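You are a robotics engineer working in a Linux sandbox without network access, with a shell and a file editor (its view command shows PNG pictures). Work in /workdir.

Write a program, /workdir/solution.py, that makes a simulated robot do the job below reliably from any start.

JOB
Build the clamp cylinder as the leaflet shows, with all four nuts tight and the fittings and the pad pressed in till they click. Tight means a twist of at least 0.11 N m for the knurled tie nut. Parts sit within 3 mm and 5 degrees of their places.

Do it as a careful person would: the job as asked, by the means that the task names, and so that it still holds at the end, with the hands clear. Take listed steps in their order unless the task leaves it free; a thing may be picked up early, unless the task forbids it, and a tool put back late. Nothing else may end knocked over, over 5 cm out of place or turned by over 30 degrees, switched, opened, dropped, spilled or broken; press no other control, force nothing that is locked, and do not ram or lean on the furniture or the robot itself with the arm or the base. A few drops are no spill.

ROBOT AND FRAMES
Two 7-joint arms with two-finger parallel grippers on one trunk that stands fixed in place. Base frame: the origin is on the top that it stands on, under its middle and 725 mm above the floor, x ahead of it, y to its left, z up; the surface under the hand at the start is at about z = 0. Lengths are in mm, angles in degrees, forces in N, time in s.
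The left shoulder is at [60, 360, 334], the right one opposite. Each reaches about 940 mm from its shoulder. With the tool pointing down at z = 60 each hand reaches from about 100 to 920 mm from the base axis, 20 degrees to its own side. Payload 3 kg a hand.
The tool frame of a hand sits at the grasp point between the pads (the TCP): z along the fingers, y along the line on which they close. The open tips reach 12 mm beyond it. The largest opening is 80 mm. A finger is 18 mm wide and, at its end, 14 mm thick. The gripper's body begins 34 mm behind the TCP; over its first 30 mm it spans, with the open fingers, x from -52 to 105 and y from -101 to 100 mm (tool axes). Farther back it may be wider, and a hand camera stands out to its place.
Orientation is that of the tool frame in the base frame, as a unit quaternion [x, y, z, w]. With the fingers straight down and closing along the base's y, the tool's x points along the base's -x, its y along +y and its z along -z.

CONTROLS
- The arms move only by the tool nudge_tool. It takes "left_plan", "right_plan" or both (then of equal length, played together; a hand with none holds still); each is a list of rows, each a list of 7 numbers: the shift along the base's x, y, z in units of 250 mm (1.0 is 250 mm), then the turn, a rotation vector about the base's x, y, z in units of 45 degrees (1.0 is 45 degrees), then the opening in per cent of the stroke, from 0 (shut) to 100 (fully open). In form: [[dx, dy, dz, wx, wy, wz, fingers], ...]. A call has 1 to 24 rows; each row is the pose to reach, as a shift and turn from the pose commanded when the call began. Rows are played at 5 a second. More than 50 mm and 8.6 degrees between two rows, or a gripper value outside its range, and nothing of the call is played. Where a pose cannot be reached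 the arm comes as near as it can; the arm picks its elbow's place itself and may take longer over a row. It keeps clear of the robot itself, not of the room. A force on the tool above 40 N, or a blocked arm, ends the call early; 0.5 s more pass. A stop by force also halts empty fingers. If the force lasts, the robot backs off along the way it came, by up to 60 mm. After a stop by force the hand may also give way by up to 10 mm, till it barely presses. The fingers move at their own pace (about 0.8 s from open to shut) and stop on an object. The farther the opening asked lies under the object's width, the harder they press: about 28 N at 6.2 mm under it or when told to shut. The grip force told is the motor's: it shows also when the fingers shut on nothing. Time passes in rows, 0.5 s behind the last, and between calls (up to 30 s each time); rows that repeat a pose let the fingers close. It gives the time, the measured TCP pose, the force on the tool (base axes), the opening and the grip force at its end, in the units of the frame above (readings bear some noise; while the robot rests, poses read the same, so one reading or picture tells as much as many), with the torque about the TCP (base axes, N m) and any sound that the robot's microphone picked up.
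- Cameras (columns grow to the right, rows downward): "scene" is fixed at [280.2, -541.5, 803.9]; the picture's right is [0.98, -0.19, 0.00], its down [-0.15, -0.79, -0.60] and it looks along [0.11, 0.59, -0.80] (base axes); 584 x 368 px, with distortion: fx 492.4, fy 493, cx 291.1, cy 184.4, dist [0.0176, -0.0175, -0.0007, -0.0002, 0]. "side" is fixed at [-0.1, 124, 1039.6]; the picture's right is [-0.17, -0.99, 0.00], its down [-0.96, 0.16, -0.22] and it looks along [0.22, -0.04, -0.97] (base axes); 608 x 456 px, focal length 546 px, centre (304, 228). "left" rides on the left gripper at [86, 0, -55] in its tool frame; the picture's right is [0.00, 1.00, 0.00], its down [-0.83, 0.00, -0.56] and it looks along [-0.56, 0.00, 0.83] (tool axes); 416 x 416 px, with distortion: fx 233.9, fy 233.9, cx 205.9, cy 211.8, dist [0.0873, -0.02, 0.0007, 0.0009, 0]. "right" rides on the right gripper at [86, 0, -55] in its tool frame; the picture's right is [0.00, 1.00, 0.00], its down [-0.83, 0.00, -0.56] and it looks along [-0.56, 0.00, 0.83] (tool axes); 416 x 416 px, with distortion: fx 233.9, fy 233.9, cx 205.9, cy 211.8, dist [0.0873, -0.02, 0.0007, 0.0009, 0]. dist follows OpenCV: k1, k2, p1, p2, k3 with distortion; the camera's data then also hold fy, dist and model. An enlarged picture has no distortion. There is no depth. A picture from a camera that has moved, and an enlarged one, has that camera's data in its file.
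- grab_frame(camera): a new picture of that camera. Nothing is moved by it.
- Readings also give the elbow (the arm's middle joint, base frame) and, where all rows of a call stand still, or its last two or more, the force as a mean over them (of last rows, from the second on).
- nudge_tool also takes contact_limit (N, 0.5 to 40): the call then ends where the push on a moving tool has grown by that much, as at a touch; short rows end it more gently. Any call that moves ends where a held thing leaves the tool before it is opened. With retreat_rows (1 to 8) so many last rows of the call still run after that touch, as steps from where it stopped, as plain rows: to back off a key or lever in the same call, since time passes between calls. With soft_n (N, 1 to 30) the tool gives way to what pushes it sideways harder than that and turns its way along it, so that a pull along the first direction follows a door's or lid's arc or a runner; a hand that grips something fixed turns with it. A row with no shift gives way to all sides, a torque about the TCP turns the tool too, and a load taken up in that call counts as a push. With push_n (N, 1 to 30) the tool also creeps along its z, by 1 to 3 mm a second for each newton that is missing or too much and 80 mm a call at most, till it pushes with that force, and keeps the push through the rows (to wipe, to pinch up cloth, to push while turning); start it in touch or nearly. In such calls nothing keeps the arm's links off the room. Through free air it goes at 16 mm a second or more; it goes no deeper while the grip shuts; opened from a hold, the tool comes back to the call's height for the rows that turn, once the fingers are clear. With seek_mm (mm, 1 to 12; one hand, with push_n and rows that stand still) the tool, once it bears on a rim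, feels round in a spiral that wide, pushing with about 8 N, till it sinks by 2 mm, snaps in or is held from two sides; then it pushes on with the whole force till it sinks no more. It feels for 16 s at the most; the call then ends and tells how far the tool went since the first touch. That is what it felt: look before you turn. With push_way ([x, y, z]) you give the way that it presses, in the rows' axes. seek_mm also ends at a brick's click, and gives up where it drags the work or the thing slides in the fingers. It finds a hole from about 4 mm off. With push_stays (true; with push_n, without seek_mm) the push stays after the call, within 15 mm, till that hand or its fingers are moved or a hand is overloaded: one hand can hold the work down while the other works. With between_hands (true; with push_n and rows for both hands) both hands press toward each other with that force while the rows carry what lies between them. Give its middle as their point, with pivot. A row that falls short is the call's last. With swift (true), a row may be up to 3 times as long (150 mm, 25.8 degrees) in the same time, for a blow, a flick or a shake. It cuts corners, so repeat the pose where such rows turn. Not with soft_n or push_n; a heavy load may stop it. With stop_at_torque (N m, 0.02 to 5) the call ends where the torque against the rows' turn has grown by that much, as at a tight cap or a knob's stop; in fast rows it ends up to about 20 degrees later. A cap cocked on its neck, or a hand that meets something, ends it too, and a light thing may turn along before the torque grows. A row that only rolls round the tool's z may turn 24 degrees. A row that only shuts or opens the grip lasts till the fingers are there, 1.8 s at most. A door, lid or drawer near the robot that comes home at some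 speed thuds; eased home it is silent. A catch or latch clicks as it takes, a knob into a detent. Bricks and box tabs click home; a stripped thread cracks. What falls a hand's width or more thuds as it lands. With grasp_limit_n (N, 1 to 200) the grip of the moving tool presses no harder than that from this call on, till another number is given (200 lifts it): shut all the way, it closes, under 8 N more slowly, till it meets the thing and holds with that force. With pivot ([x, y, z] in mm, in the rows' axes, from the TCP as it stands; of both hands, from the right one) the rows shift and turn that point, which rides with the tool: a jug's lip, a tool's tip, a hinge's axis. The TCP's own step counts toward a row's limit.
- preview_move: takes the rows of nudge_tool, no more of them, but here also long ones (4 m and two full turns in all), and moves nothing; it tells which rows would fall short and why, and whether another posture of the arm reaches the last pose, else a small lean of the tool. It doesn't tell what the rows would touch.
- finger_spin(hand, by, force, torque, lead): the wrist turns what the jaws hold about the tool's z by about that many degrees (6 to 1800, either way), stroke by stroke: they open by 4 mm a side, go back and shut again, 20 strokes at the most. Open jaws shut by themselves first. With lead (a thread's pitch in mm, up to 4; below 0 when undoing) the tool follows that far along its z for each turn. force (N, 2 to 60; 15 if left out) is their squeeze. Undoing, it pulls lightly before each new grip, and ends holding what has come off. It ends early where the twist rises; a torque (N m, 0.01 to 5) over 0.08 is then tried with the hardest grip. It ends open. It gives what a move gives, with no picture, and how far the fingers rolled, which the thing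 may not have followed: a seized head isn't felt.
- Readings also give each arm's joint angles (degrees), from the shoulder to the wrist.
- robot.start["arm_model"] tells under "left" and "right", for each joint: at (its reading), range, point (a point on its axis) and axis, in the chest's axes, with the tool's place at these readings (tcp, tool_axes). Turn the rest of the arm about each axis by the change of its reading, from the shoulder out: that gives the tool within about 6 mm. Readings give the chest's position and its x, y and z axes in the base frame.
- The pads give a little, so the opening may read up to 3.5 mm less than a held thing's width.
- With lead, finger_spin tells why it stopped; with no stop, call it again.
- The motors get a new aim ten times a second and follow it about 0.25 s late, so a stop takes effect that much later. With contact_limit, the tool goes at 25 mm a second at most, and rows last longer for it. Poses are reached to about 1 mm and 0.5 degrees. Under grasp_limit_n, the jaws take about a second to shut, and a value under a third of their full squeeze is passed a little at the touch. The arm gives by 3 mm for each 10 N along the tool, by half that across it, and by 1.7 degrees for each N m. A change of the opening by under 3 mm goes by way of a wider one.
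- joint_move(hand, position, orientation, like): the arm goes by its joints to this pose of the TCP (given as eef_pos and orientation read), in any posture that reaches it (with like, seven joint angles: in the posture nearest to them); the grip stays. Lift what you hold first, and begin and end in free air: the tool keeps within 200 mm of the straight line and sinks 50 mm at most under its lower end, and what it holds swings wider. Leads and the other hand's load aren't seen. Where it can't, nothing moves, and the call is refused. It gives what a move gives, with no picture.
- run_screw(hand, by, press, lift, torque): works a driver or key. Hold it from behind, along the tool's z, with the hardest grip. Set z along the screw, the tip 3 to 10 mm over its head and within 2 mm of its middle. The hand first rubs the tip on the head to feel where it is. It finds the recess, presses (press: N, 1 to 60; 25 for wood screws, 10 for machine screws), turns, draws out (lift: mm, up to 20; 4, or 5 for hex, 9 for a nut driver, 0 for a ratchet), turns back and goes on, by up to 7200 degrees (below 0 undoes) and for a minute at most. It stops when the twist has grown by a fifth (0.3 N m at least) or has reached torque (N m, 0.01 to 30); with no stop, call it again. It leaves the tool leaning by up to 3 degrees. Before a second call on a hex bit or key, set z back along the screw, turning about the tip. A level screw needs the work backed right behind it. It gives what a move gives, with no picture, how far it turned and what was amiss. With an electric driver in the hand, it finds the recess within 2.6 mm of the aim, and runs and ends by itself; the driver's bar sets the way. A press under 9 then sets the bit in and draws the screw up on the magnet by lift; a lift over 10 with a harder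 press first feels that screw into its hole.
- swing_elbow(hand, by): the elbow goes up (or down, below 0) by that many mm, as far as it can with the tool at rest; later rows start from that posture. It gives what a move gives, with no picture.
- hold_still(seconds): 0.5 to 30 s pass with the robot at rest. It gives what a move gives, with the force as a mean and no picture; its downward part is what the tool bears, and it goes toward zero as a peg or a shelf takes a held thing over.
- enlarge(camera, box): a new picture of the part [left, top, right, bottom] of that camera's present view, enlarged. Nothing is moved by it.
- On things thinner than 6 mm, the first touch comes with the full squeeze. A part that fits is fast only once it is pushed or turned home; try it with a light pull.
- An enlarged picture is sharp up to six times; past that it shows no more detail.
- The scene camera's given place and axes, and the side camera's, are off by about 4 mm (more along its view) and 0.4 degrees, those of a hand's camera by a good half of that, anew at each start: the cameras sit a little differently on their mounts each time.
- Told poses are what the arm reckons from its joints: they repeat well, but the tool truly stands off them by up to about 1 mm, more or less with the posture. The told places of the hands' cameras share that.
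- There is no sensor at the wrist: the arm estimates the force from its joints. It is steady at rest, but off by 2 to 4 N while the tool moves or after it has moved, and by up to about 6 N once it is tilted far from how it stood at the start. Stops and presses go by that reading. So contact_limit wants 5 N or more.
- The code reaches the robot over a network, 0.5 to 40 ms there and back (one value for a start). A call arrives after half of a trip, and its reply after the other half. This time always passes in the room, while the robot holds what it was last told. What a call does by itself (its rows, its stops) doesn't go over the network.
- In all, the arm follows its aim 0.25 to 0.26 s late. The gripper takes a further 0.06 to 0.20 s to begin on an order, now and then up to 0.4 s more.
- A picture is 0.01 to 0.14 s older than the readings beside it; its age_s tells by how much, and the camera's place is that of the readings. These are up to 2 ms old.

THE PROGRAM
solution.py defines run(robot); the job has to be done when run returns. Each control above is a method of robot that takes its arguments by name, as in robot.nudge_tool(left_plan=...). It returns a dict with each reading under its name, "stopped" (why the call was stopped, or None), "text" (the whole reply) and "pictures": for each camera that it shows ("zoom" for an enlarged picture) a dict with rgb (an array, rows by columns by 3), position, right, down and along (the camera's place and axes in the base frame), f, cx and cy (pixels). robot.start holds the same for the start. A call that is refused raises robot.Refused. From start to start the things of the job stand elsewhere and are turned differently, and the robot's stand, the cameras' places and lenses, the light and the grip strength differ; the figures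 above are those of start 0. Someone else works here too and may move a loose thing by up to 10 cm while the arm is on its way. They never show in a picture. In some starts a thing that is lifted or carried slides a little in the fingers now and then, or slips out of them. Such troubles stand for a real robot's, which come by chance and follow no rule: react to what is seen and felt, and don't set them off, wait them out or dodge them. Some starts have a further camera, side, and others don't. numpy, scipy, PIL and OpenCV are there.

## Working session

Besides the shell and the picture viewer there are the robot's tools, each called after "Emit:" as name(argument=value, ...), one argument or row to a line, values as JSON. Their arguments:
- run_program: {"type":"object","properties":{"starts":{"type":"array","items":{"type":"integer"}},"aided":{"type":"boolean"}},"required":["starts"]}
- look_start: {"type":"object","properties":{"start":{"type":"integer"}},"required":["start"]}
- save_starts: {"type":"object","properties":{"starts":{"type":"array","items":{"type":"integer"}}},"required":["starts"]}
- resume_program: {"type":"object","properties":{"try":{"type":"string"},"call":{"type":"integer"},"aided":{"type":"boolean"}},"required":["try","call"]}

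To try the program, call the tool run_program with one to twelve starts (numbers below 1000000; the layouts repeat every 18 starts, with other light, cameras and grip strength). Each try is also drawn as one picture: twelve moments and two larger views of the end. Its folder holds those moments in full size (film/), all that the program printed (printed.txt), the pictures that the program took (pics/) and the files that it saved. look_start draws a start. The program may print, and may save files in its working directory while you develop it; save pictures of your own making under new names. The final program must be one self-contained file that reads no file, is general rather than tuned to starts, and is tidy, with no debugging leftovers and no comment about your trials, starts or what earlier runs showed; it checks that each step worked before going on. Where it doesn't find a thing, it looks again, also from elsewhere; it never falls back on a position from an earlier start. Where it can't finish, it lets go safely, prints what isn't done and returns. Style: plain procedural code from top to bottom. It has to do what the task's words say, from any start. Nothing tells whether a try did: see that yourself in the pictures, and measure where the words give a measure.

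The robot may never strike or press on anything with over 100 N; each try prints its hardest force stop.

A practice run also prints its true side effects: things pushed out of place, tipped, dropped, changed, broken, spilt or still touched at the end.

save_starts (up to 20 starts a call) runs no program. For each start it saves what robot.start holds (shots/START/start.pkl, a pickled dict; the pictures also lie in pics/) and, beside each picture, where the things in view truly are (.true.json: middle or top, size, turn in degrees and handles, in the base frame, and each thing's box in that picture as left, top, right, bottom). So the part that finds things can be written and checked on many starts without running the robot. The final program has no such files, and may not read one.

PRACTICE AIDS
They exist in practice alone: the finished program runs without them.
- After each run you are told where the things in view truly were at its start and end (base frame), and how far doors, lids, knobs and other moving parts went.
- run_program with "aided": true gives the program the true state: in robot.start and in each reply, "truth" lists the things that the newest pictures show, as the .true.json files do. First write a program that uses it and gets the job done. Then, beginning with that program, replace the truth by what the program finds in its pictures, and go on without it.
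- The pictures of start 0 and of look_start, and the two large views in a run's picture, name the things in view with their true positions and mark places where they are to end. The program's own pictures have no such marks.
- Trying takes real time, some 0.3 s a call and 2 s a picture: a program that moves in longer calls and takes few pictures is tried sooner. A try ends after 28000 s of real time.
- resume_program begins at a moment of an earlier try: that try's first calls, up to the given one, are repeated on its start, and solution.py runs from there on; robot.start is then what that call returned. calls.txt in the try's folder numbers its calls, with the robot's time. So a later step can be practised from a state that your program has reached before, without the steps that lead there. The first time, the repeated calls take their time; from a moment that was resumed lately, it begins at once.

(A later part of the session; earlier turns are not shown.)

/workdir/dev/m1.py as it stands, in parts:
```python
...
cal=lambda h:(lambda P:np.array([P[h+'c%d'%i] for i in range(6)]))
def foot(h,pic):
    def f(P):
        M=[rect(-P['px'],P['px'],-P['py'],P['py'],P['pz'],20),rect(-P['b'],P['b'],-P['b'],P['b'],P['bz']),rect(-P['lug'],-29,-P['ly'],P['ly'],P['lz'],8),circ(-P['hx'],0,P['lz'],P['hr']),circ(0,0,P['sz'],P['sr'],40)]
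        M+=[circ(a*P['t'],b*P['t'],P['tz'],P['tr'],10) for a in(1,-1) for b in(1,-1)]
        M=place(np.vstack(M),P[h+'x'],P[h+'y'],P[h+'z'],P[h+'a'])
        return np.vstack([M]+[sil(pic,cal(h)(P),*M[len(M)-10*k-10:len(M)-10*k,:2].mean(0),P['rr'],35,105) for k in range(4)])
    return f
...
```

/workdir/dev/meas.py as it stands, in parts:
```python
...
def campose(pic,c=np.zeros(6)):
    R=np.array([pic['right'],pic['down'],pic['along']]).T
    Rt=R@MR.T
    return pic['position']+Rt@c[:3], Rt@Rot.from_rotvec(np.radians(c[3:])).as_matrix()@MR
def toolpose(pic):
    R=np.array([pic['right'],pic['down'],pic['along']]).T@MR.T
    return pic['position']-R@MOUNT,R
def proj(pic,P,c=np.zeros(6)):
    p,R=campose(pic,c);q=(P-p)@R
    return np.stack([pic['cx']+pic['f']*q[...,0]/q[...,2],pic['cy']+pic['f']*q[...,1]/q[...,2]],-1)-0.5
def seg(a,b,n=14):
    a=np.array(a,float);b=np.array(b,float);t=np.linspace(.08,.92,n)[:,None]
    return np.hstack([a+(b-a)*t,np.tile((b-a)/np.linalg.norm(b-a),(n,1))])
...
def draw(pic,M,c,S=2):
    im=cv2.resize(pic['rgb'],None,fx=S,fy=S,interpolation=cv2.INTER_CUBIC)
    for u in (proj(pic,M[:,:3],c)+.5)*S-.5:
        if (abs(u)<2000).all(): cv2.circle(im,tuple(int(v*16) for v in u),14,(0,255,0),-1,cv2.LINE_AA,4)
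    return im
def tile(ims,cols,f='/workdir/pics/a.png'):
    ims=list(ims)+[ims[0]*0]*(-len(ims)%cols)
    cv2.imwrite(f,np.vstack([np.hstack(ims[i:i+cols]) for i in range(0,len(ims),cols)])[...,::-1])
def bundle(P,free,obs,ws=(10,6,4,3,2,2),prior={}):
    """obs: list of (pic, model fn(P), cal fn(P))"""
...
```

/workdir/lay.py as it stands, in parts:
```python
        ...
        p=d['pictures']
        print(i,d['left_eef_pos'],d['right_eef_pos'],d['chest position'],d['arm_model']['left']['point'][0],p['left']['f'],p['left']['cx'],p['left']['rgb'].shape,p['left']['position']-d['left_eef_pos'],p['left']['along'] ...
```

View /workdir/pics/a.png

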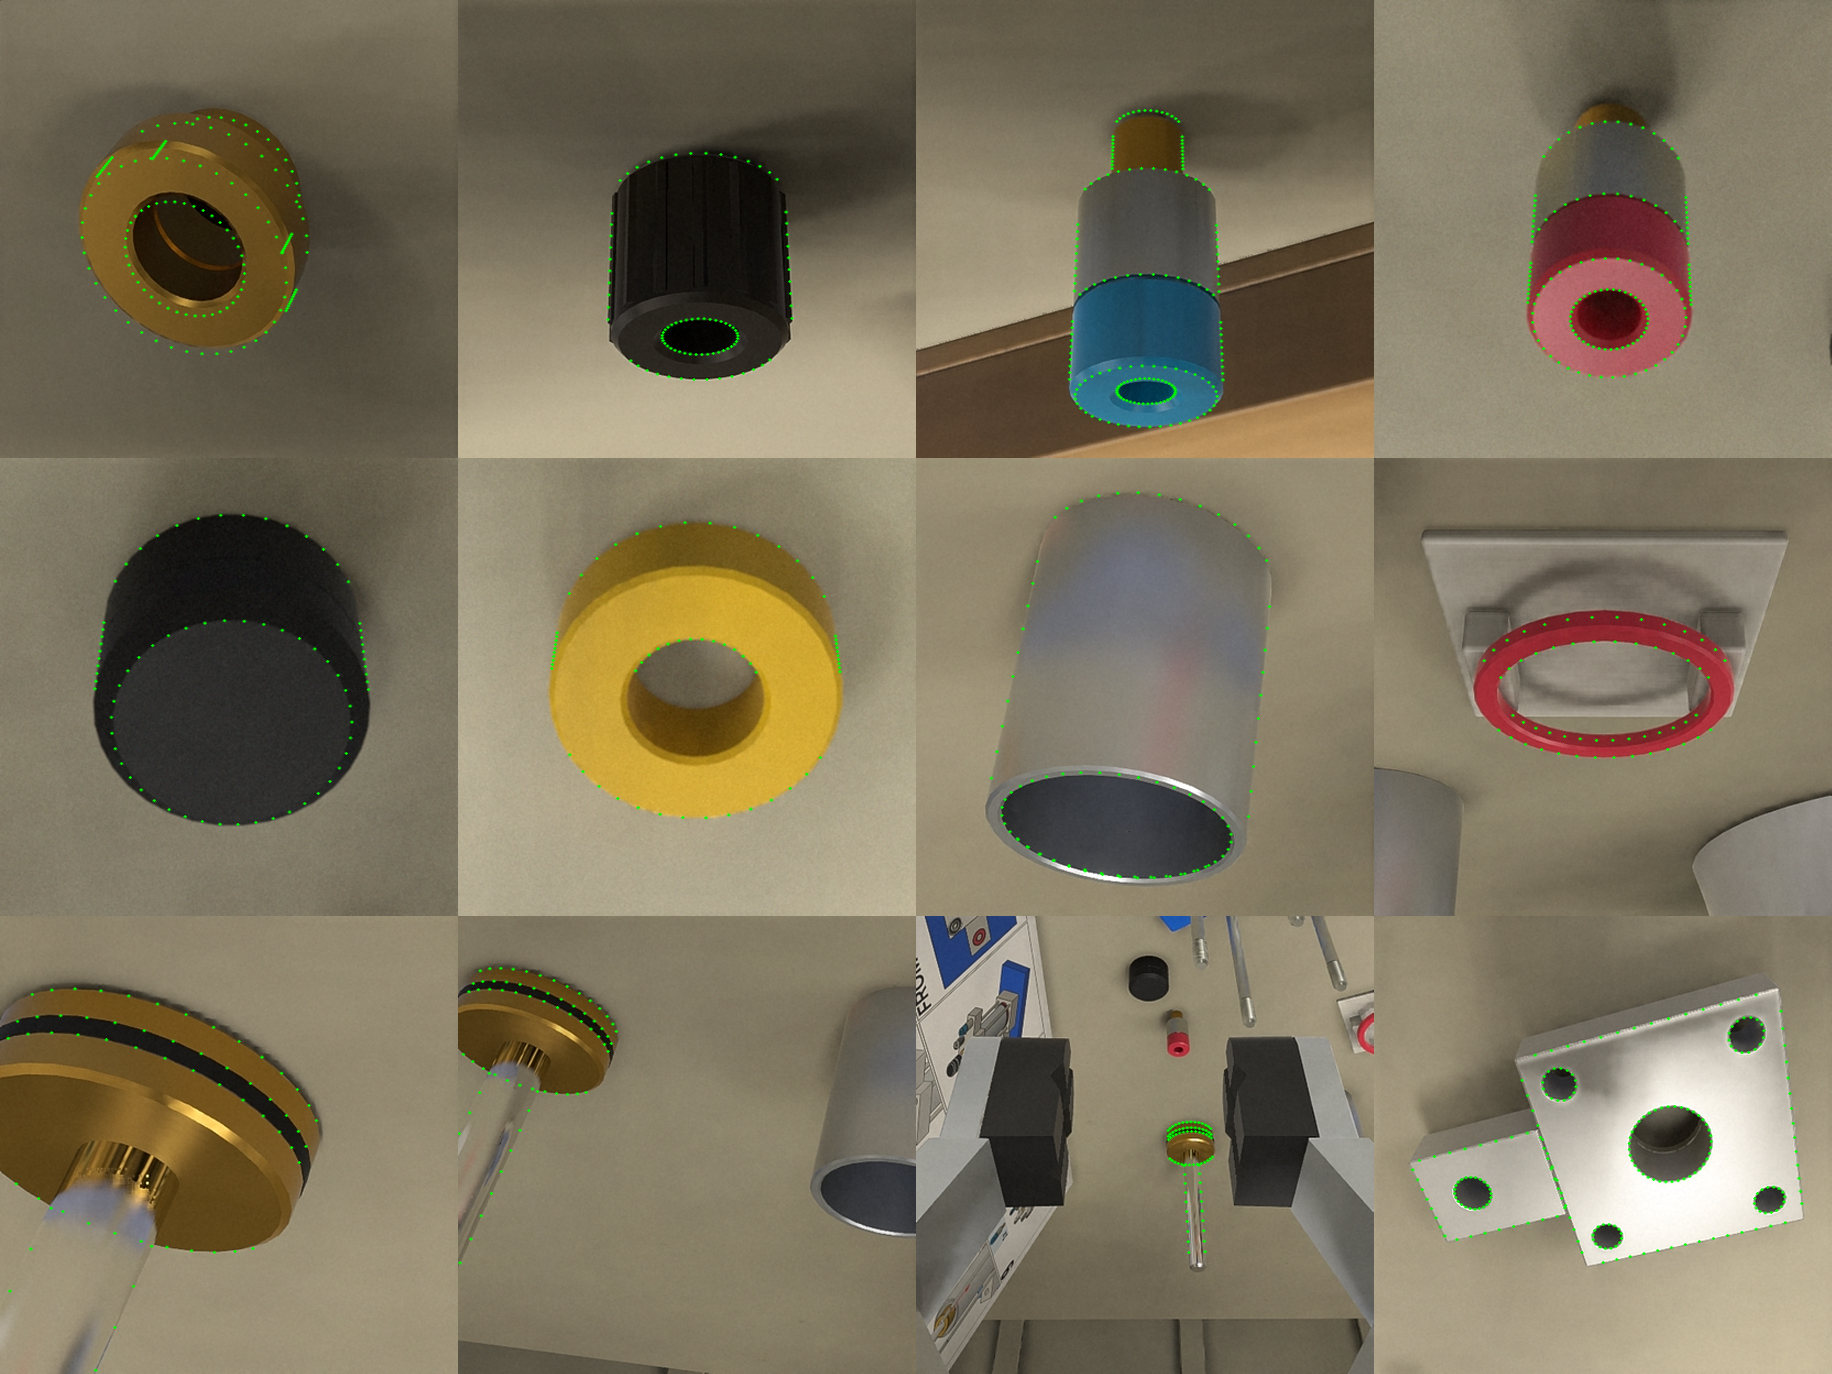

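```bash
cd /workdir/dev; cat > m3.py <<'E'
from meas import *
L=sum([pickle.load(open(f'/workdir/runs/00{i}_start0/log.pkl','rb')) for i in (3,4,5)],[])
PC=pickle.load(open('P.pkl','rb'))
C={h:np.array([PC[h[0].upper()+'c%d'%i] for i in range(6)]) for h in('left','right')}
es=[e for e in L if e['tag'].startswith('finger')]
def ray(e,u):
    p,R=campose(e['pic'],C[e['cam']]);tp,tR=toolpose(e['pic']);pic=e['pic']
    d=R@[(u[0]-pic['cx'])/pic['f'],(u[1]-pic['cy'])/pic['f'],1]
    return tR.T@(p-tp),tR.T@d
def atx(e,u,x):
    p,d=ray(e,np.array(u)/.9);return p+d*(x-p[0])/d[0]
e=es[3]
for u in((100,61),(152,62),(284,64),(56,239),(165,237),(218,130),(293,88)): print(u,atx(e,u,9))
for u in((146,363),(251,360),(313,160)): print(u,atx(e,u,-9))
P=dict(X=9,X2=9,Zt=11.5,Zb=-8,Yp=9.5,Yp2=9.5,Yo=14,Yo2=14.5,Yq=8.5,Yq2=8.5)
def mk(e):
    w=e['state'][e['cam']+'_width']/2;tp,tR=toolpose(e['pic'])
    def f(P):
        M=[]
        for s in(1,-1):
            y=lambda k:s*(w+(P[k] if isinstance(k,str) else k))
            M+=[seg((P['X'],y(1),P['Zt']),(P['X'],y(8),P['Zt'])),seg((P['X'],y('Yp'),10),(P['X'],y('Yp2'),-6)),seg((-P['X2'],y(.5),P['Zb']),(-P['X2'],y(8),P['Zb'])),seg((8,y('Yq'),P['Zb']),(-8,y('Yq2'),P['Zb'])),seg((P['X'],y('Yo'),9),(P['X'],y('Yo2'),-4))]
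        M=np.vstack(M);return np.hstack([M[:,:3]@tR.T+tp,M[:,3:]@tR.T])
    return e['pic'],f,lambda P:C[e['cam']]+(np.r_[P['c0'],P['c1'],P['c2'],P['c3'],P['c4'],P['c5']] if 'c0' in P else 0)
for h in('left','right'):
    obs=[mk(e) for e in es if e['cam']==h]
    Q=bundle(P,[k for k in P if k!='X2'],obs,(14,10,6,4,3,2))
tile([draw(p,f(Q),c(Q),1.1) for p,f,c in obs[2:]],4)
for h in('left','right'):
    obs=[mk(e) for e in es if e['cam']==h and e['tag']=='finger'][:2]
    print(C[h]);bundle(dict(Q,c0=0,c1=0,c2=0,c3=0,c4=0,c5=0),'c0 c1 c2 c3 c4 c5'.split(),obs,prior=dict(c3=.3,c4=.01,c5=.3))
E
python3 m3.py
```

```text
(100, 61) [  9.   -53.43  10.66]
(152, 62) [  9.   -49.12  10.57]
(284, 64) [  9.   -38.23  10.39]
(56, 239) [  9.   -49.22  -4.69]
(165, 237) [  9.   -41.57  -4.53]
(218, 130) [  9.   -41.21   4.18]
(293, 88) [  9.   -36.71   8.05]
(146, 363) [ -9.   -48.33  -4.45]
(251, 360) [ -9.   -40.02  -4.21]
(313, 160) [ -9.   -40.82  13.73]
{'X': 10.5, 'Zt': 9.05, 'Zb': -8.44, 'Yp': 8.31, 'Yp2': 8.29, 'Yo': 13.09, 'Yo2': 13.15, 'Yq': 7.31, 'Yq2': 7.16} med res 0.31
{'X': 9.95, 'Zt': 9.9, 'Zb': -7.67, 'Yp': 8.58, 'Yp2': 8.55, 'Yo': 13.37, 'Yo2': 13.44, 'Yq': 6.79, 'Yq2': 6.86} med res 0.29
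[-0.11  0.52 -0.69  0.22 -0.01  0.26]
{'c0': -0.47, 'c1': 0.47, 'c2': 0.77, 'c3': 0.25, 'c4': 0.0, 'c5': -0.0} med res 0.27
[-0.47  0.03  4.46  0.04  0.03 -0.07]
{'c0': -0.41, 'c1': -0.85, 'c2': 0.24, 'c3': -0.34, 'c4': 0.0, 'c5': -0.15} med res 0.26
```

View /workdir/pics/a.png

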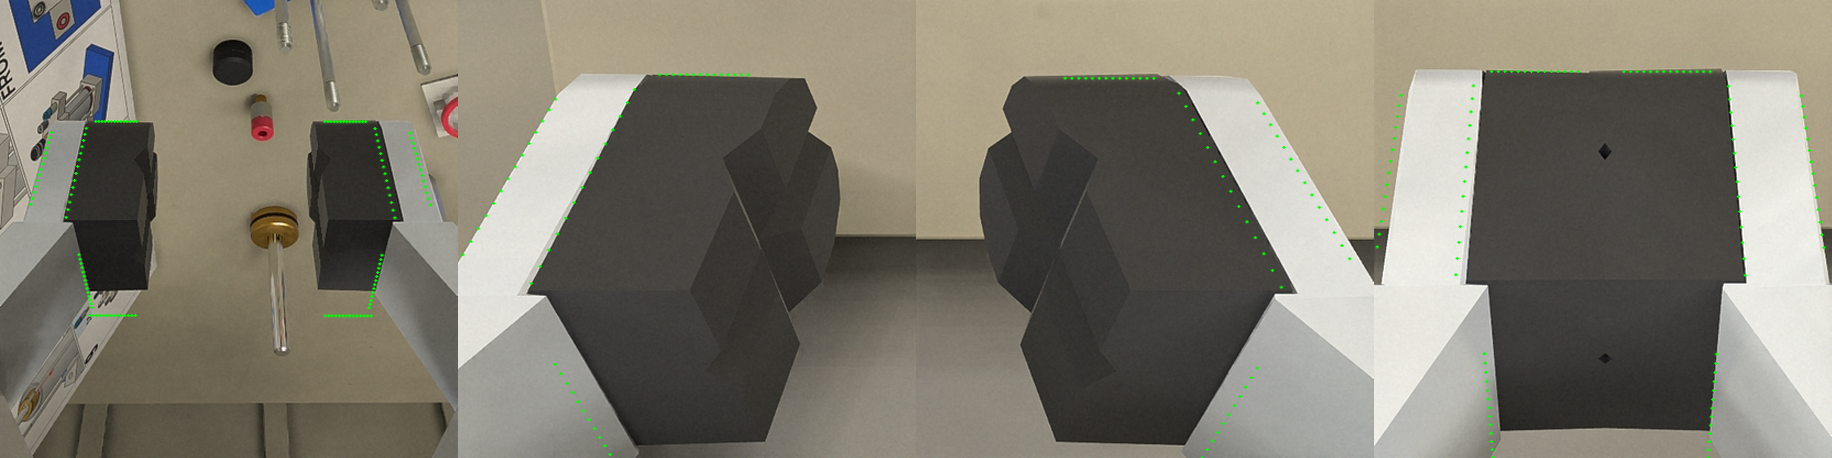

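```bash
cd /workdir/dev; cat > m3.py <<'E'
from meas import *
L=sum([pickle.load(open(f'/workdir/runs/00{i}_start0/log.pkl','rb')) for i in (3,4,5)],[])
PC=pickle.load(open('P.pkl','rb'))
C={h:np.array([PC[h[0].upper()+'c%d'%i] for i in range(6)]) for h in('left','right')}
es=[e for e in L if e['tag'].startswith('finger')]
P=dict(X=9,X2=9,Zt=10.6,Zb=-4.4,Yp=8.8,Yp2=8.8,Yo=13.2,Yo2=13.3,Yq=8,Yq2=8,dy=0)
def mk(e):
    w=e['state'][e['cam']+'_width']/2;tp,tR=toolpose(e['pic'])
    def f(P):
        M=[]
        for s in(1,-1):
            y=lambda k:s*(w+(P[k] if isinstance(k,str) else k))+P['dy']
            M+=[seg((P['X'],y(.5),P['Zt']),(P['X'],y(7),P['Zt'])),seg((P['X'],y('Yp'),9),(P['X'],y('Yp2'),-4)),seg((-P['X2'],y(.5),P['Zb']),(-P['X2'],y(7.5),P['Zb'])),seg((8,y('Yq'),P['Zb']),(-8,y('Yq2'),P['Zb'])),seg((P['X'],y('Yo'),8),(P['X'],y('Yo2'),-3))]
        M=np.vstack(M);return np.hstack([M[:,:3]@tR.T+tp,M[:,3:]@tR.T])
    return e['pic'],f,lambda P:C[e['cam']]+(np.r_[P['c0'],P['c1'],P['c2'],P['c3'],P['c4'],P['c5']] if 'c0' in P else 0)
for h in('left','right'):
    obs=[mk(e) for e in es if e['cam']==h]
    Q=bundle(P,[k for k in P if k!='X2'],obs,(14,10,6,4,3,2))
for e in es: bundle(Q,['dy'],[mk(e)])
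for h in('left','right'):
    obs=[mk(e) for e in es if e['cam']==h and e['tag']=='finger'][:2]
    print(C[h]);bundle(dict(Q,dy=0,c0=0,c1=0,c2=0,c3=0,c4=0,c5=0),'c0 c1 c2 c3 c4 c5'.split(),obs,prior=dict(c3=.3,c4=.01,c5=.3))
E
python3 m3.py
```

```text
{'X': 11.06, 'Zt': 8.54, 'Zb': -4.61, 'Yp': 8.14, 'Yp2': 8.12, 'Yo': 12.84, 'Yo2': 12.89, 'Yq': 8.69, 'Yq2': 8.7, 'dy': -0.14} med res 0.44
{'X': 11.01, 'Zt': 9.05, 'Zb': -4.36, 'Yp': 8.19, 'Yp2': 8.12, 'Yo': 12.91, 'Yo2': 12.97, 'Yq': 8.55, 'Yq2': 8.6, 'dy': 0.28} med res 0.4
{'dy': 0.28} med res 0.72
{'dy': 0.29} med res 0.25
{'dy': 0.55} med res 0.42
{'dy': 0.27} med res 0.25
{'dy': 0.28} med res 0.5
{'dy': 0.27} med res 0.5
{'dy': -0.25} med res 1.43
{'dy': -0.18} med res 0.2
{'dy': -0.1} med res 0.24
[-0.11  0.52 -0.69  0.22 -0.01  0.26]
{'c0': -0.04, 'c1': 0.24, 'c2': 0.36, 'c3': 0.13, 'c4': -0.0, 'c5': -0.05} med res 0.46
[-0.47  0.03  4.46  0.04  0.03 -0.07]
{'c0': -0.13, 'c1': 0.06, 'c2': 0.05, 'c3': -0.05, 'c4': 0.0, 'c5': 0.23} med res 0.43
```

```bash
cd /workdir/dev; cat > m4.py <<'E'
from meas import *
L=pickle.load(open(f'/workdir/runs/003_start0/log.pkl','rb'))
PC=pickle.load(open('P.pkl','rb'))
C={h:np.array([PC[h[0].upper()+'c%d'%i] for i in range(6)]) for h in('left','right')}
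def rectify(e,f,u0,u1,v0,v1,step):
    s=e['state'];R=Rot.from_quat(s['right_orientation']).as_matrix();p=np.array(s['right_eef_pos'])+[.55,-.1,0]+[-.35,1,0]
    N=600;u,v=np.meshgrid(np.linspace(u0,u1,N),np.linspace(v0,v1,N))
    q=proj(e['pic'],np.stack(f(u,v),-1)@R.T+p,C['left']).astype(np.float32)
    im=cv2.remap(e['pic']['rgb'],q[...,0],q[...,1],cv2.INTER_CUBIC)
    for a in np.arange(np.ceil(u0/step)*step,u1,step):
        x=int(round((a-u0)/(u1-u0)*(N-1)));im[::3,x]=(255,0,0);cv2.putText(im,str(int(a)),(x+2,12),0,.4,(255,255,0))
    for a in np.arange(np.ceil(v0/step)*step,v1,step):
        y=int(round((a-v0)/(v1-v0)*(N-1)));im[y,::3]=(255,0,0);cv2.putText(im,str(int(a)),(2,y-2),0,.4,(255,255,0))
    return im
tile([rectify(L[1],lambda u,v:(u,0*u+53,v),-35,35,-50,20,10),rectify(L[0],lambda u,v:(u,0*u+15,v),-80,120,-170,30,20),rectify(L[6],lambda u,v:(0*u-9,u,v),-35,35,-50,20,10)],3)
E
python3 m4.py
```

```text
(no output)
```

View /workdir/pics/a.png

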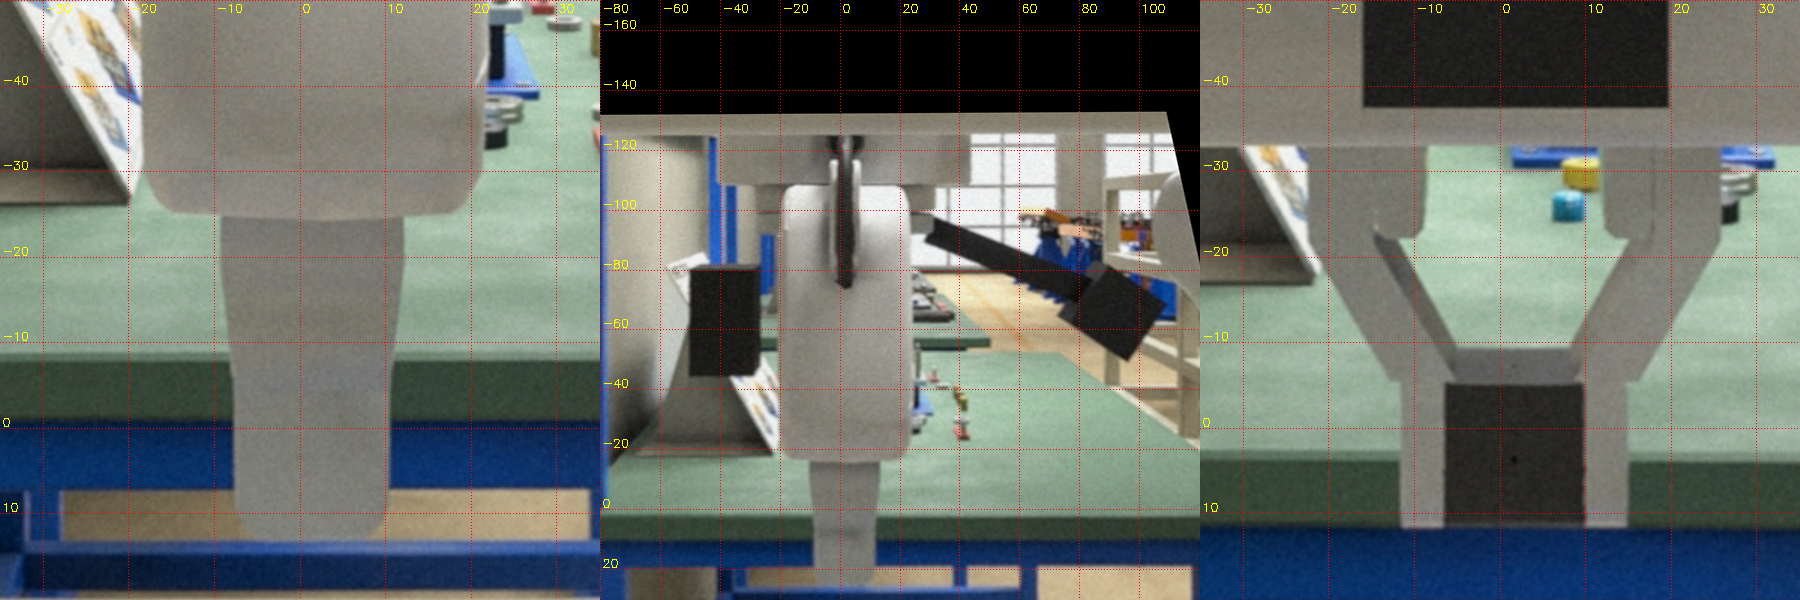

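```bash
cd /workdir/dev; sed -i "s/^es=.*/es=[e for e in L if e['tag'].startswith('finger') and e['state'][e['cam']+'_width']>5]/; s/\[k for k in P if k!='X2'\]/[k for k in P if k!='X2' and (k!='X' or h=='right')]/" m3.py; python3 m3.py
```

```text
{'Zt': 10.51, 'Zb': -4.52, 'Yp': 9.47, 'Yp2': 9.4, 'Yo': 14.32, 'Yo2': 14.35, 'Yq': 8.82, 'Yq2': 8.75, 'dy': -0.16} med res 0.34
{'X': 8.98, 'Zt': 10.57, 'Zb': -4.4, 'Yp': 9.53, 'Yp2': 9.48, 'Yo': 14.41, 'Yo2': 14.4, 'Yq': 8.41, 'Yq2': 8.52, 'dy': 0.32} med res 0.37
{'dy': 0.33} med res 0.25
{'dy': 0.31} med res 0.49
{'dy': 0.3} med res 0.25
{'dy': 0.33} med res 0.48
{'dy': -0.21} med res 0.68
{'dy': -0.23} med res 0.02
[-0.11  0.52 -0.69  0.22 -0.01  0.26]
{'c0': -0.04, 'c1': -0.24, 'c2': 0.27, 'c3': 0.01, 'c4': -0.0, 'c5': -0.26} med res 0.47
[-0.47  0.03  4.46  0.04  0.03 -0.07]
{'c0': -0.0, 'c1': -0.85, 'c2': -0.08, 'c3': -0.23, 'c4': 0.0, 'c5': -0.17} med res 0.4
```

```bash
cd /workdir/dev; cat > m5.py <<'E'
import io,contextlib
src=open('m1.py').read().split('obs=')[0]
exec(src)
P0=pickle.load(open('P.pkl','rb'))
for mode in (0,1):
  for h in ('right','left'):
    H=h[0].upper();obs=[];ds=[]
    for e in L:
        if 'foot' in e['tag'] and e['cam']==h:
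            pic=dict(e['pic']);tp,tR=toolpose(pic);d=e['state'][h+'_eef_pos']-tp;ds.append(d)
            pic['position']=pic['position']+d*mode
            obs.append((pic,foot(H,pic),cal(H)))
    P=bundle(P0,[H+k for k in 'x y z a c0 c1 c2 c3 c4 c5'.split()],obs,(3,2,2))
    E=[]
    for o in obs:
        with contextlib.redirect_stdout(io.StringIO()): Q=bundle(P,[H+k for k in 'xyza'],[o],(3,2))
        E.append([Q[H+k]-P[H+k] for k in 'xyza'])
    print(mode,h,np.std(E,0),np.abs(E).max(0),'d',np.mean(ds,0),np.std(ds,0))
E
python3 m5.py
```

```text
{'Rx': 328.32, 'Ry': 106.07, 'Rz': -0.02, 'Ra': 32.75, 'Rc0': -0.46, 'Rc1': 0.04, 'Rc2': 4.49, 'Rc3': 0.04, 'Rc4': 0.03, 'Rc5': -0.07} med res 0.26
0 right [0.09 0.17 0.22 0.04] [0.15 0.4  0.43 0.11] d [-0.02  0.16 -0.12] [0.2  0.25 0.23]
{'Lx': 327.99, 'Ly': 107.04, 'Lz': 0.05, 'La': 32.53, 'Lc0': -0.1, 'Lc1': 0.49, 'Lc2': -0.62, 'Lc3': 0.21, 'Lc4': -0.02, 'Lc5': 0.27} med res 0.26
0 left [0.2  0.11 0.22 0.05] [0.54 0.28 0.51 0.09] d [ 0.04 -0.27 -0.02] [0.31 0.13 0.14]
{'Rx': 328.35, 'Ry': 106.47, 'Rz': 0.18, 'Ra': 32.84, 'Rc0': -0.58, 'Rc1': -0.09, 'Rc2': 4.08, 'Rc3': 0.02, 'Rc4': -0.04, 'Rc5': -0.14} med res 0.26
1 right [0.1  0.18 0.26 0.03] [0.15 0.58 0.78 0.07] d [-0.02  0.16 -0.12] [0.2  0.25 0.23]
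{'Lx': 328.16, 'Ly': 106.64, 'Lz': 0.32, 'La': 32.89, 'Lc0': -0.41, 'Lc1': -0.18, 'Lc2': -0.77, 'Lc3': 0.15, 'Lc4': -0.03, 'Lc5': -0.11} med res 0.28
1 left [0.32 0.14 0.27 0.07] [0.86 0.29 0.65 0.15] d [ 0.04 -0.27 -0.02] [0.31 0.13 0.14]
```

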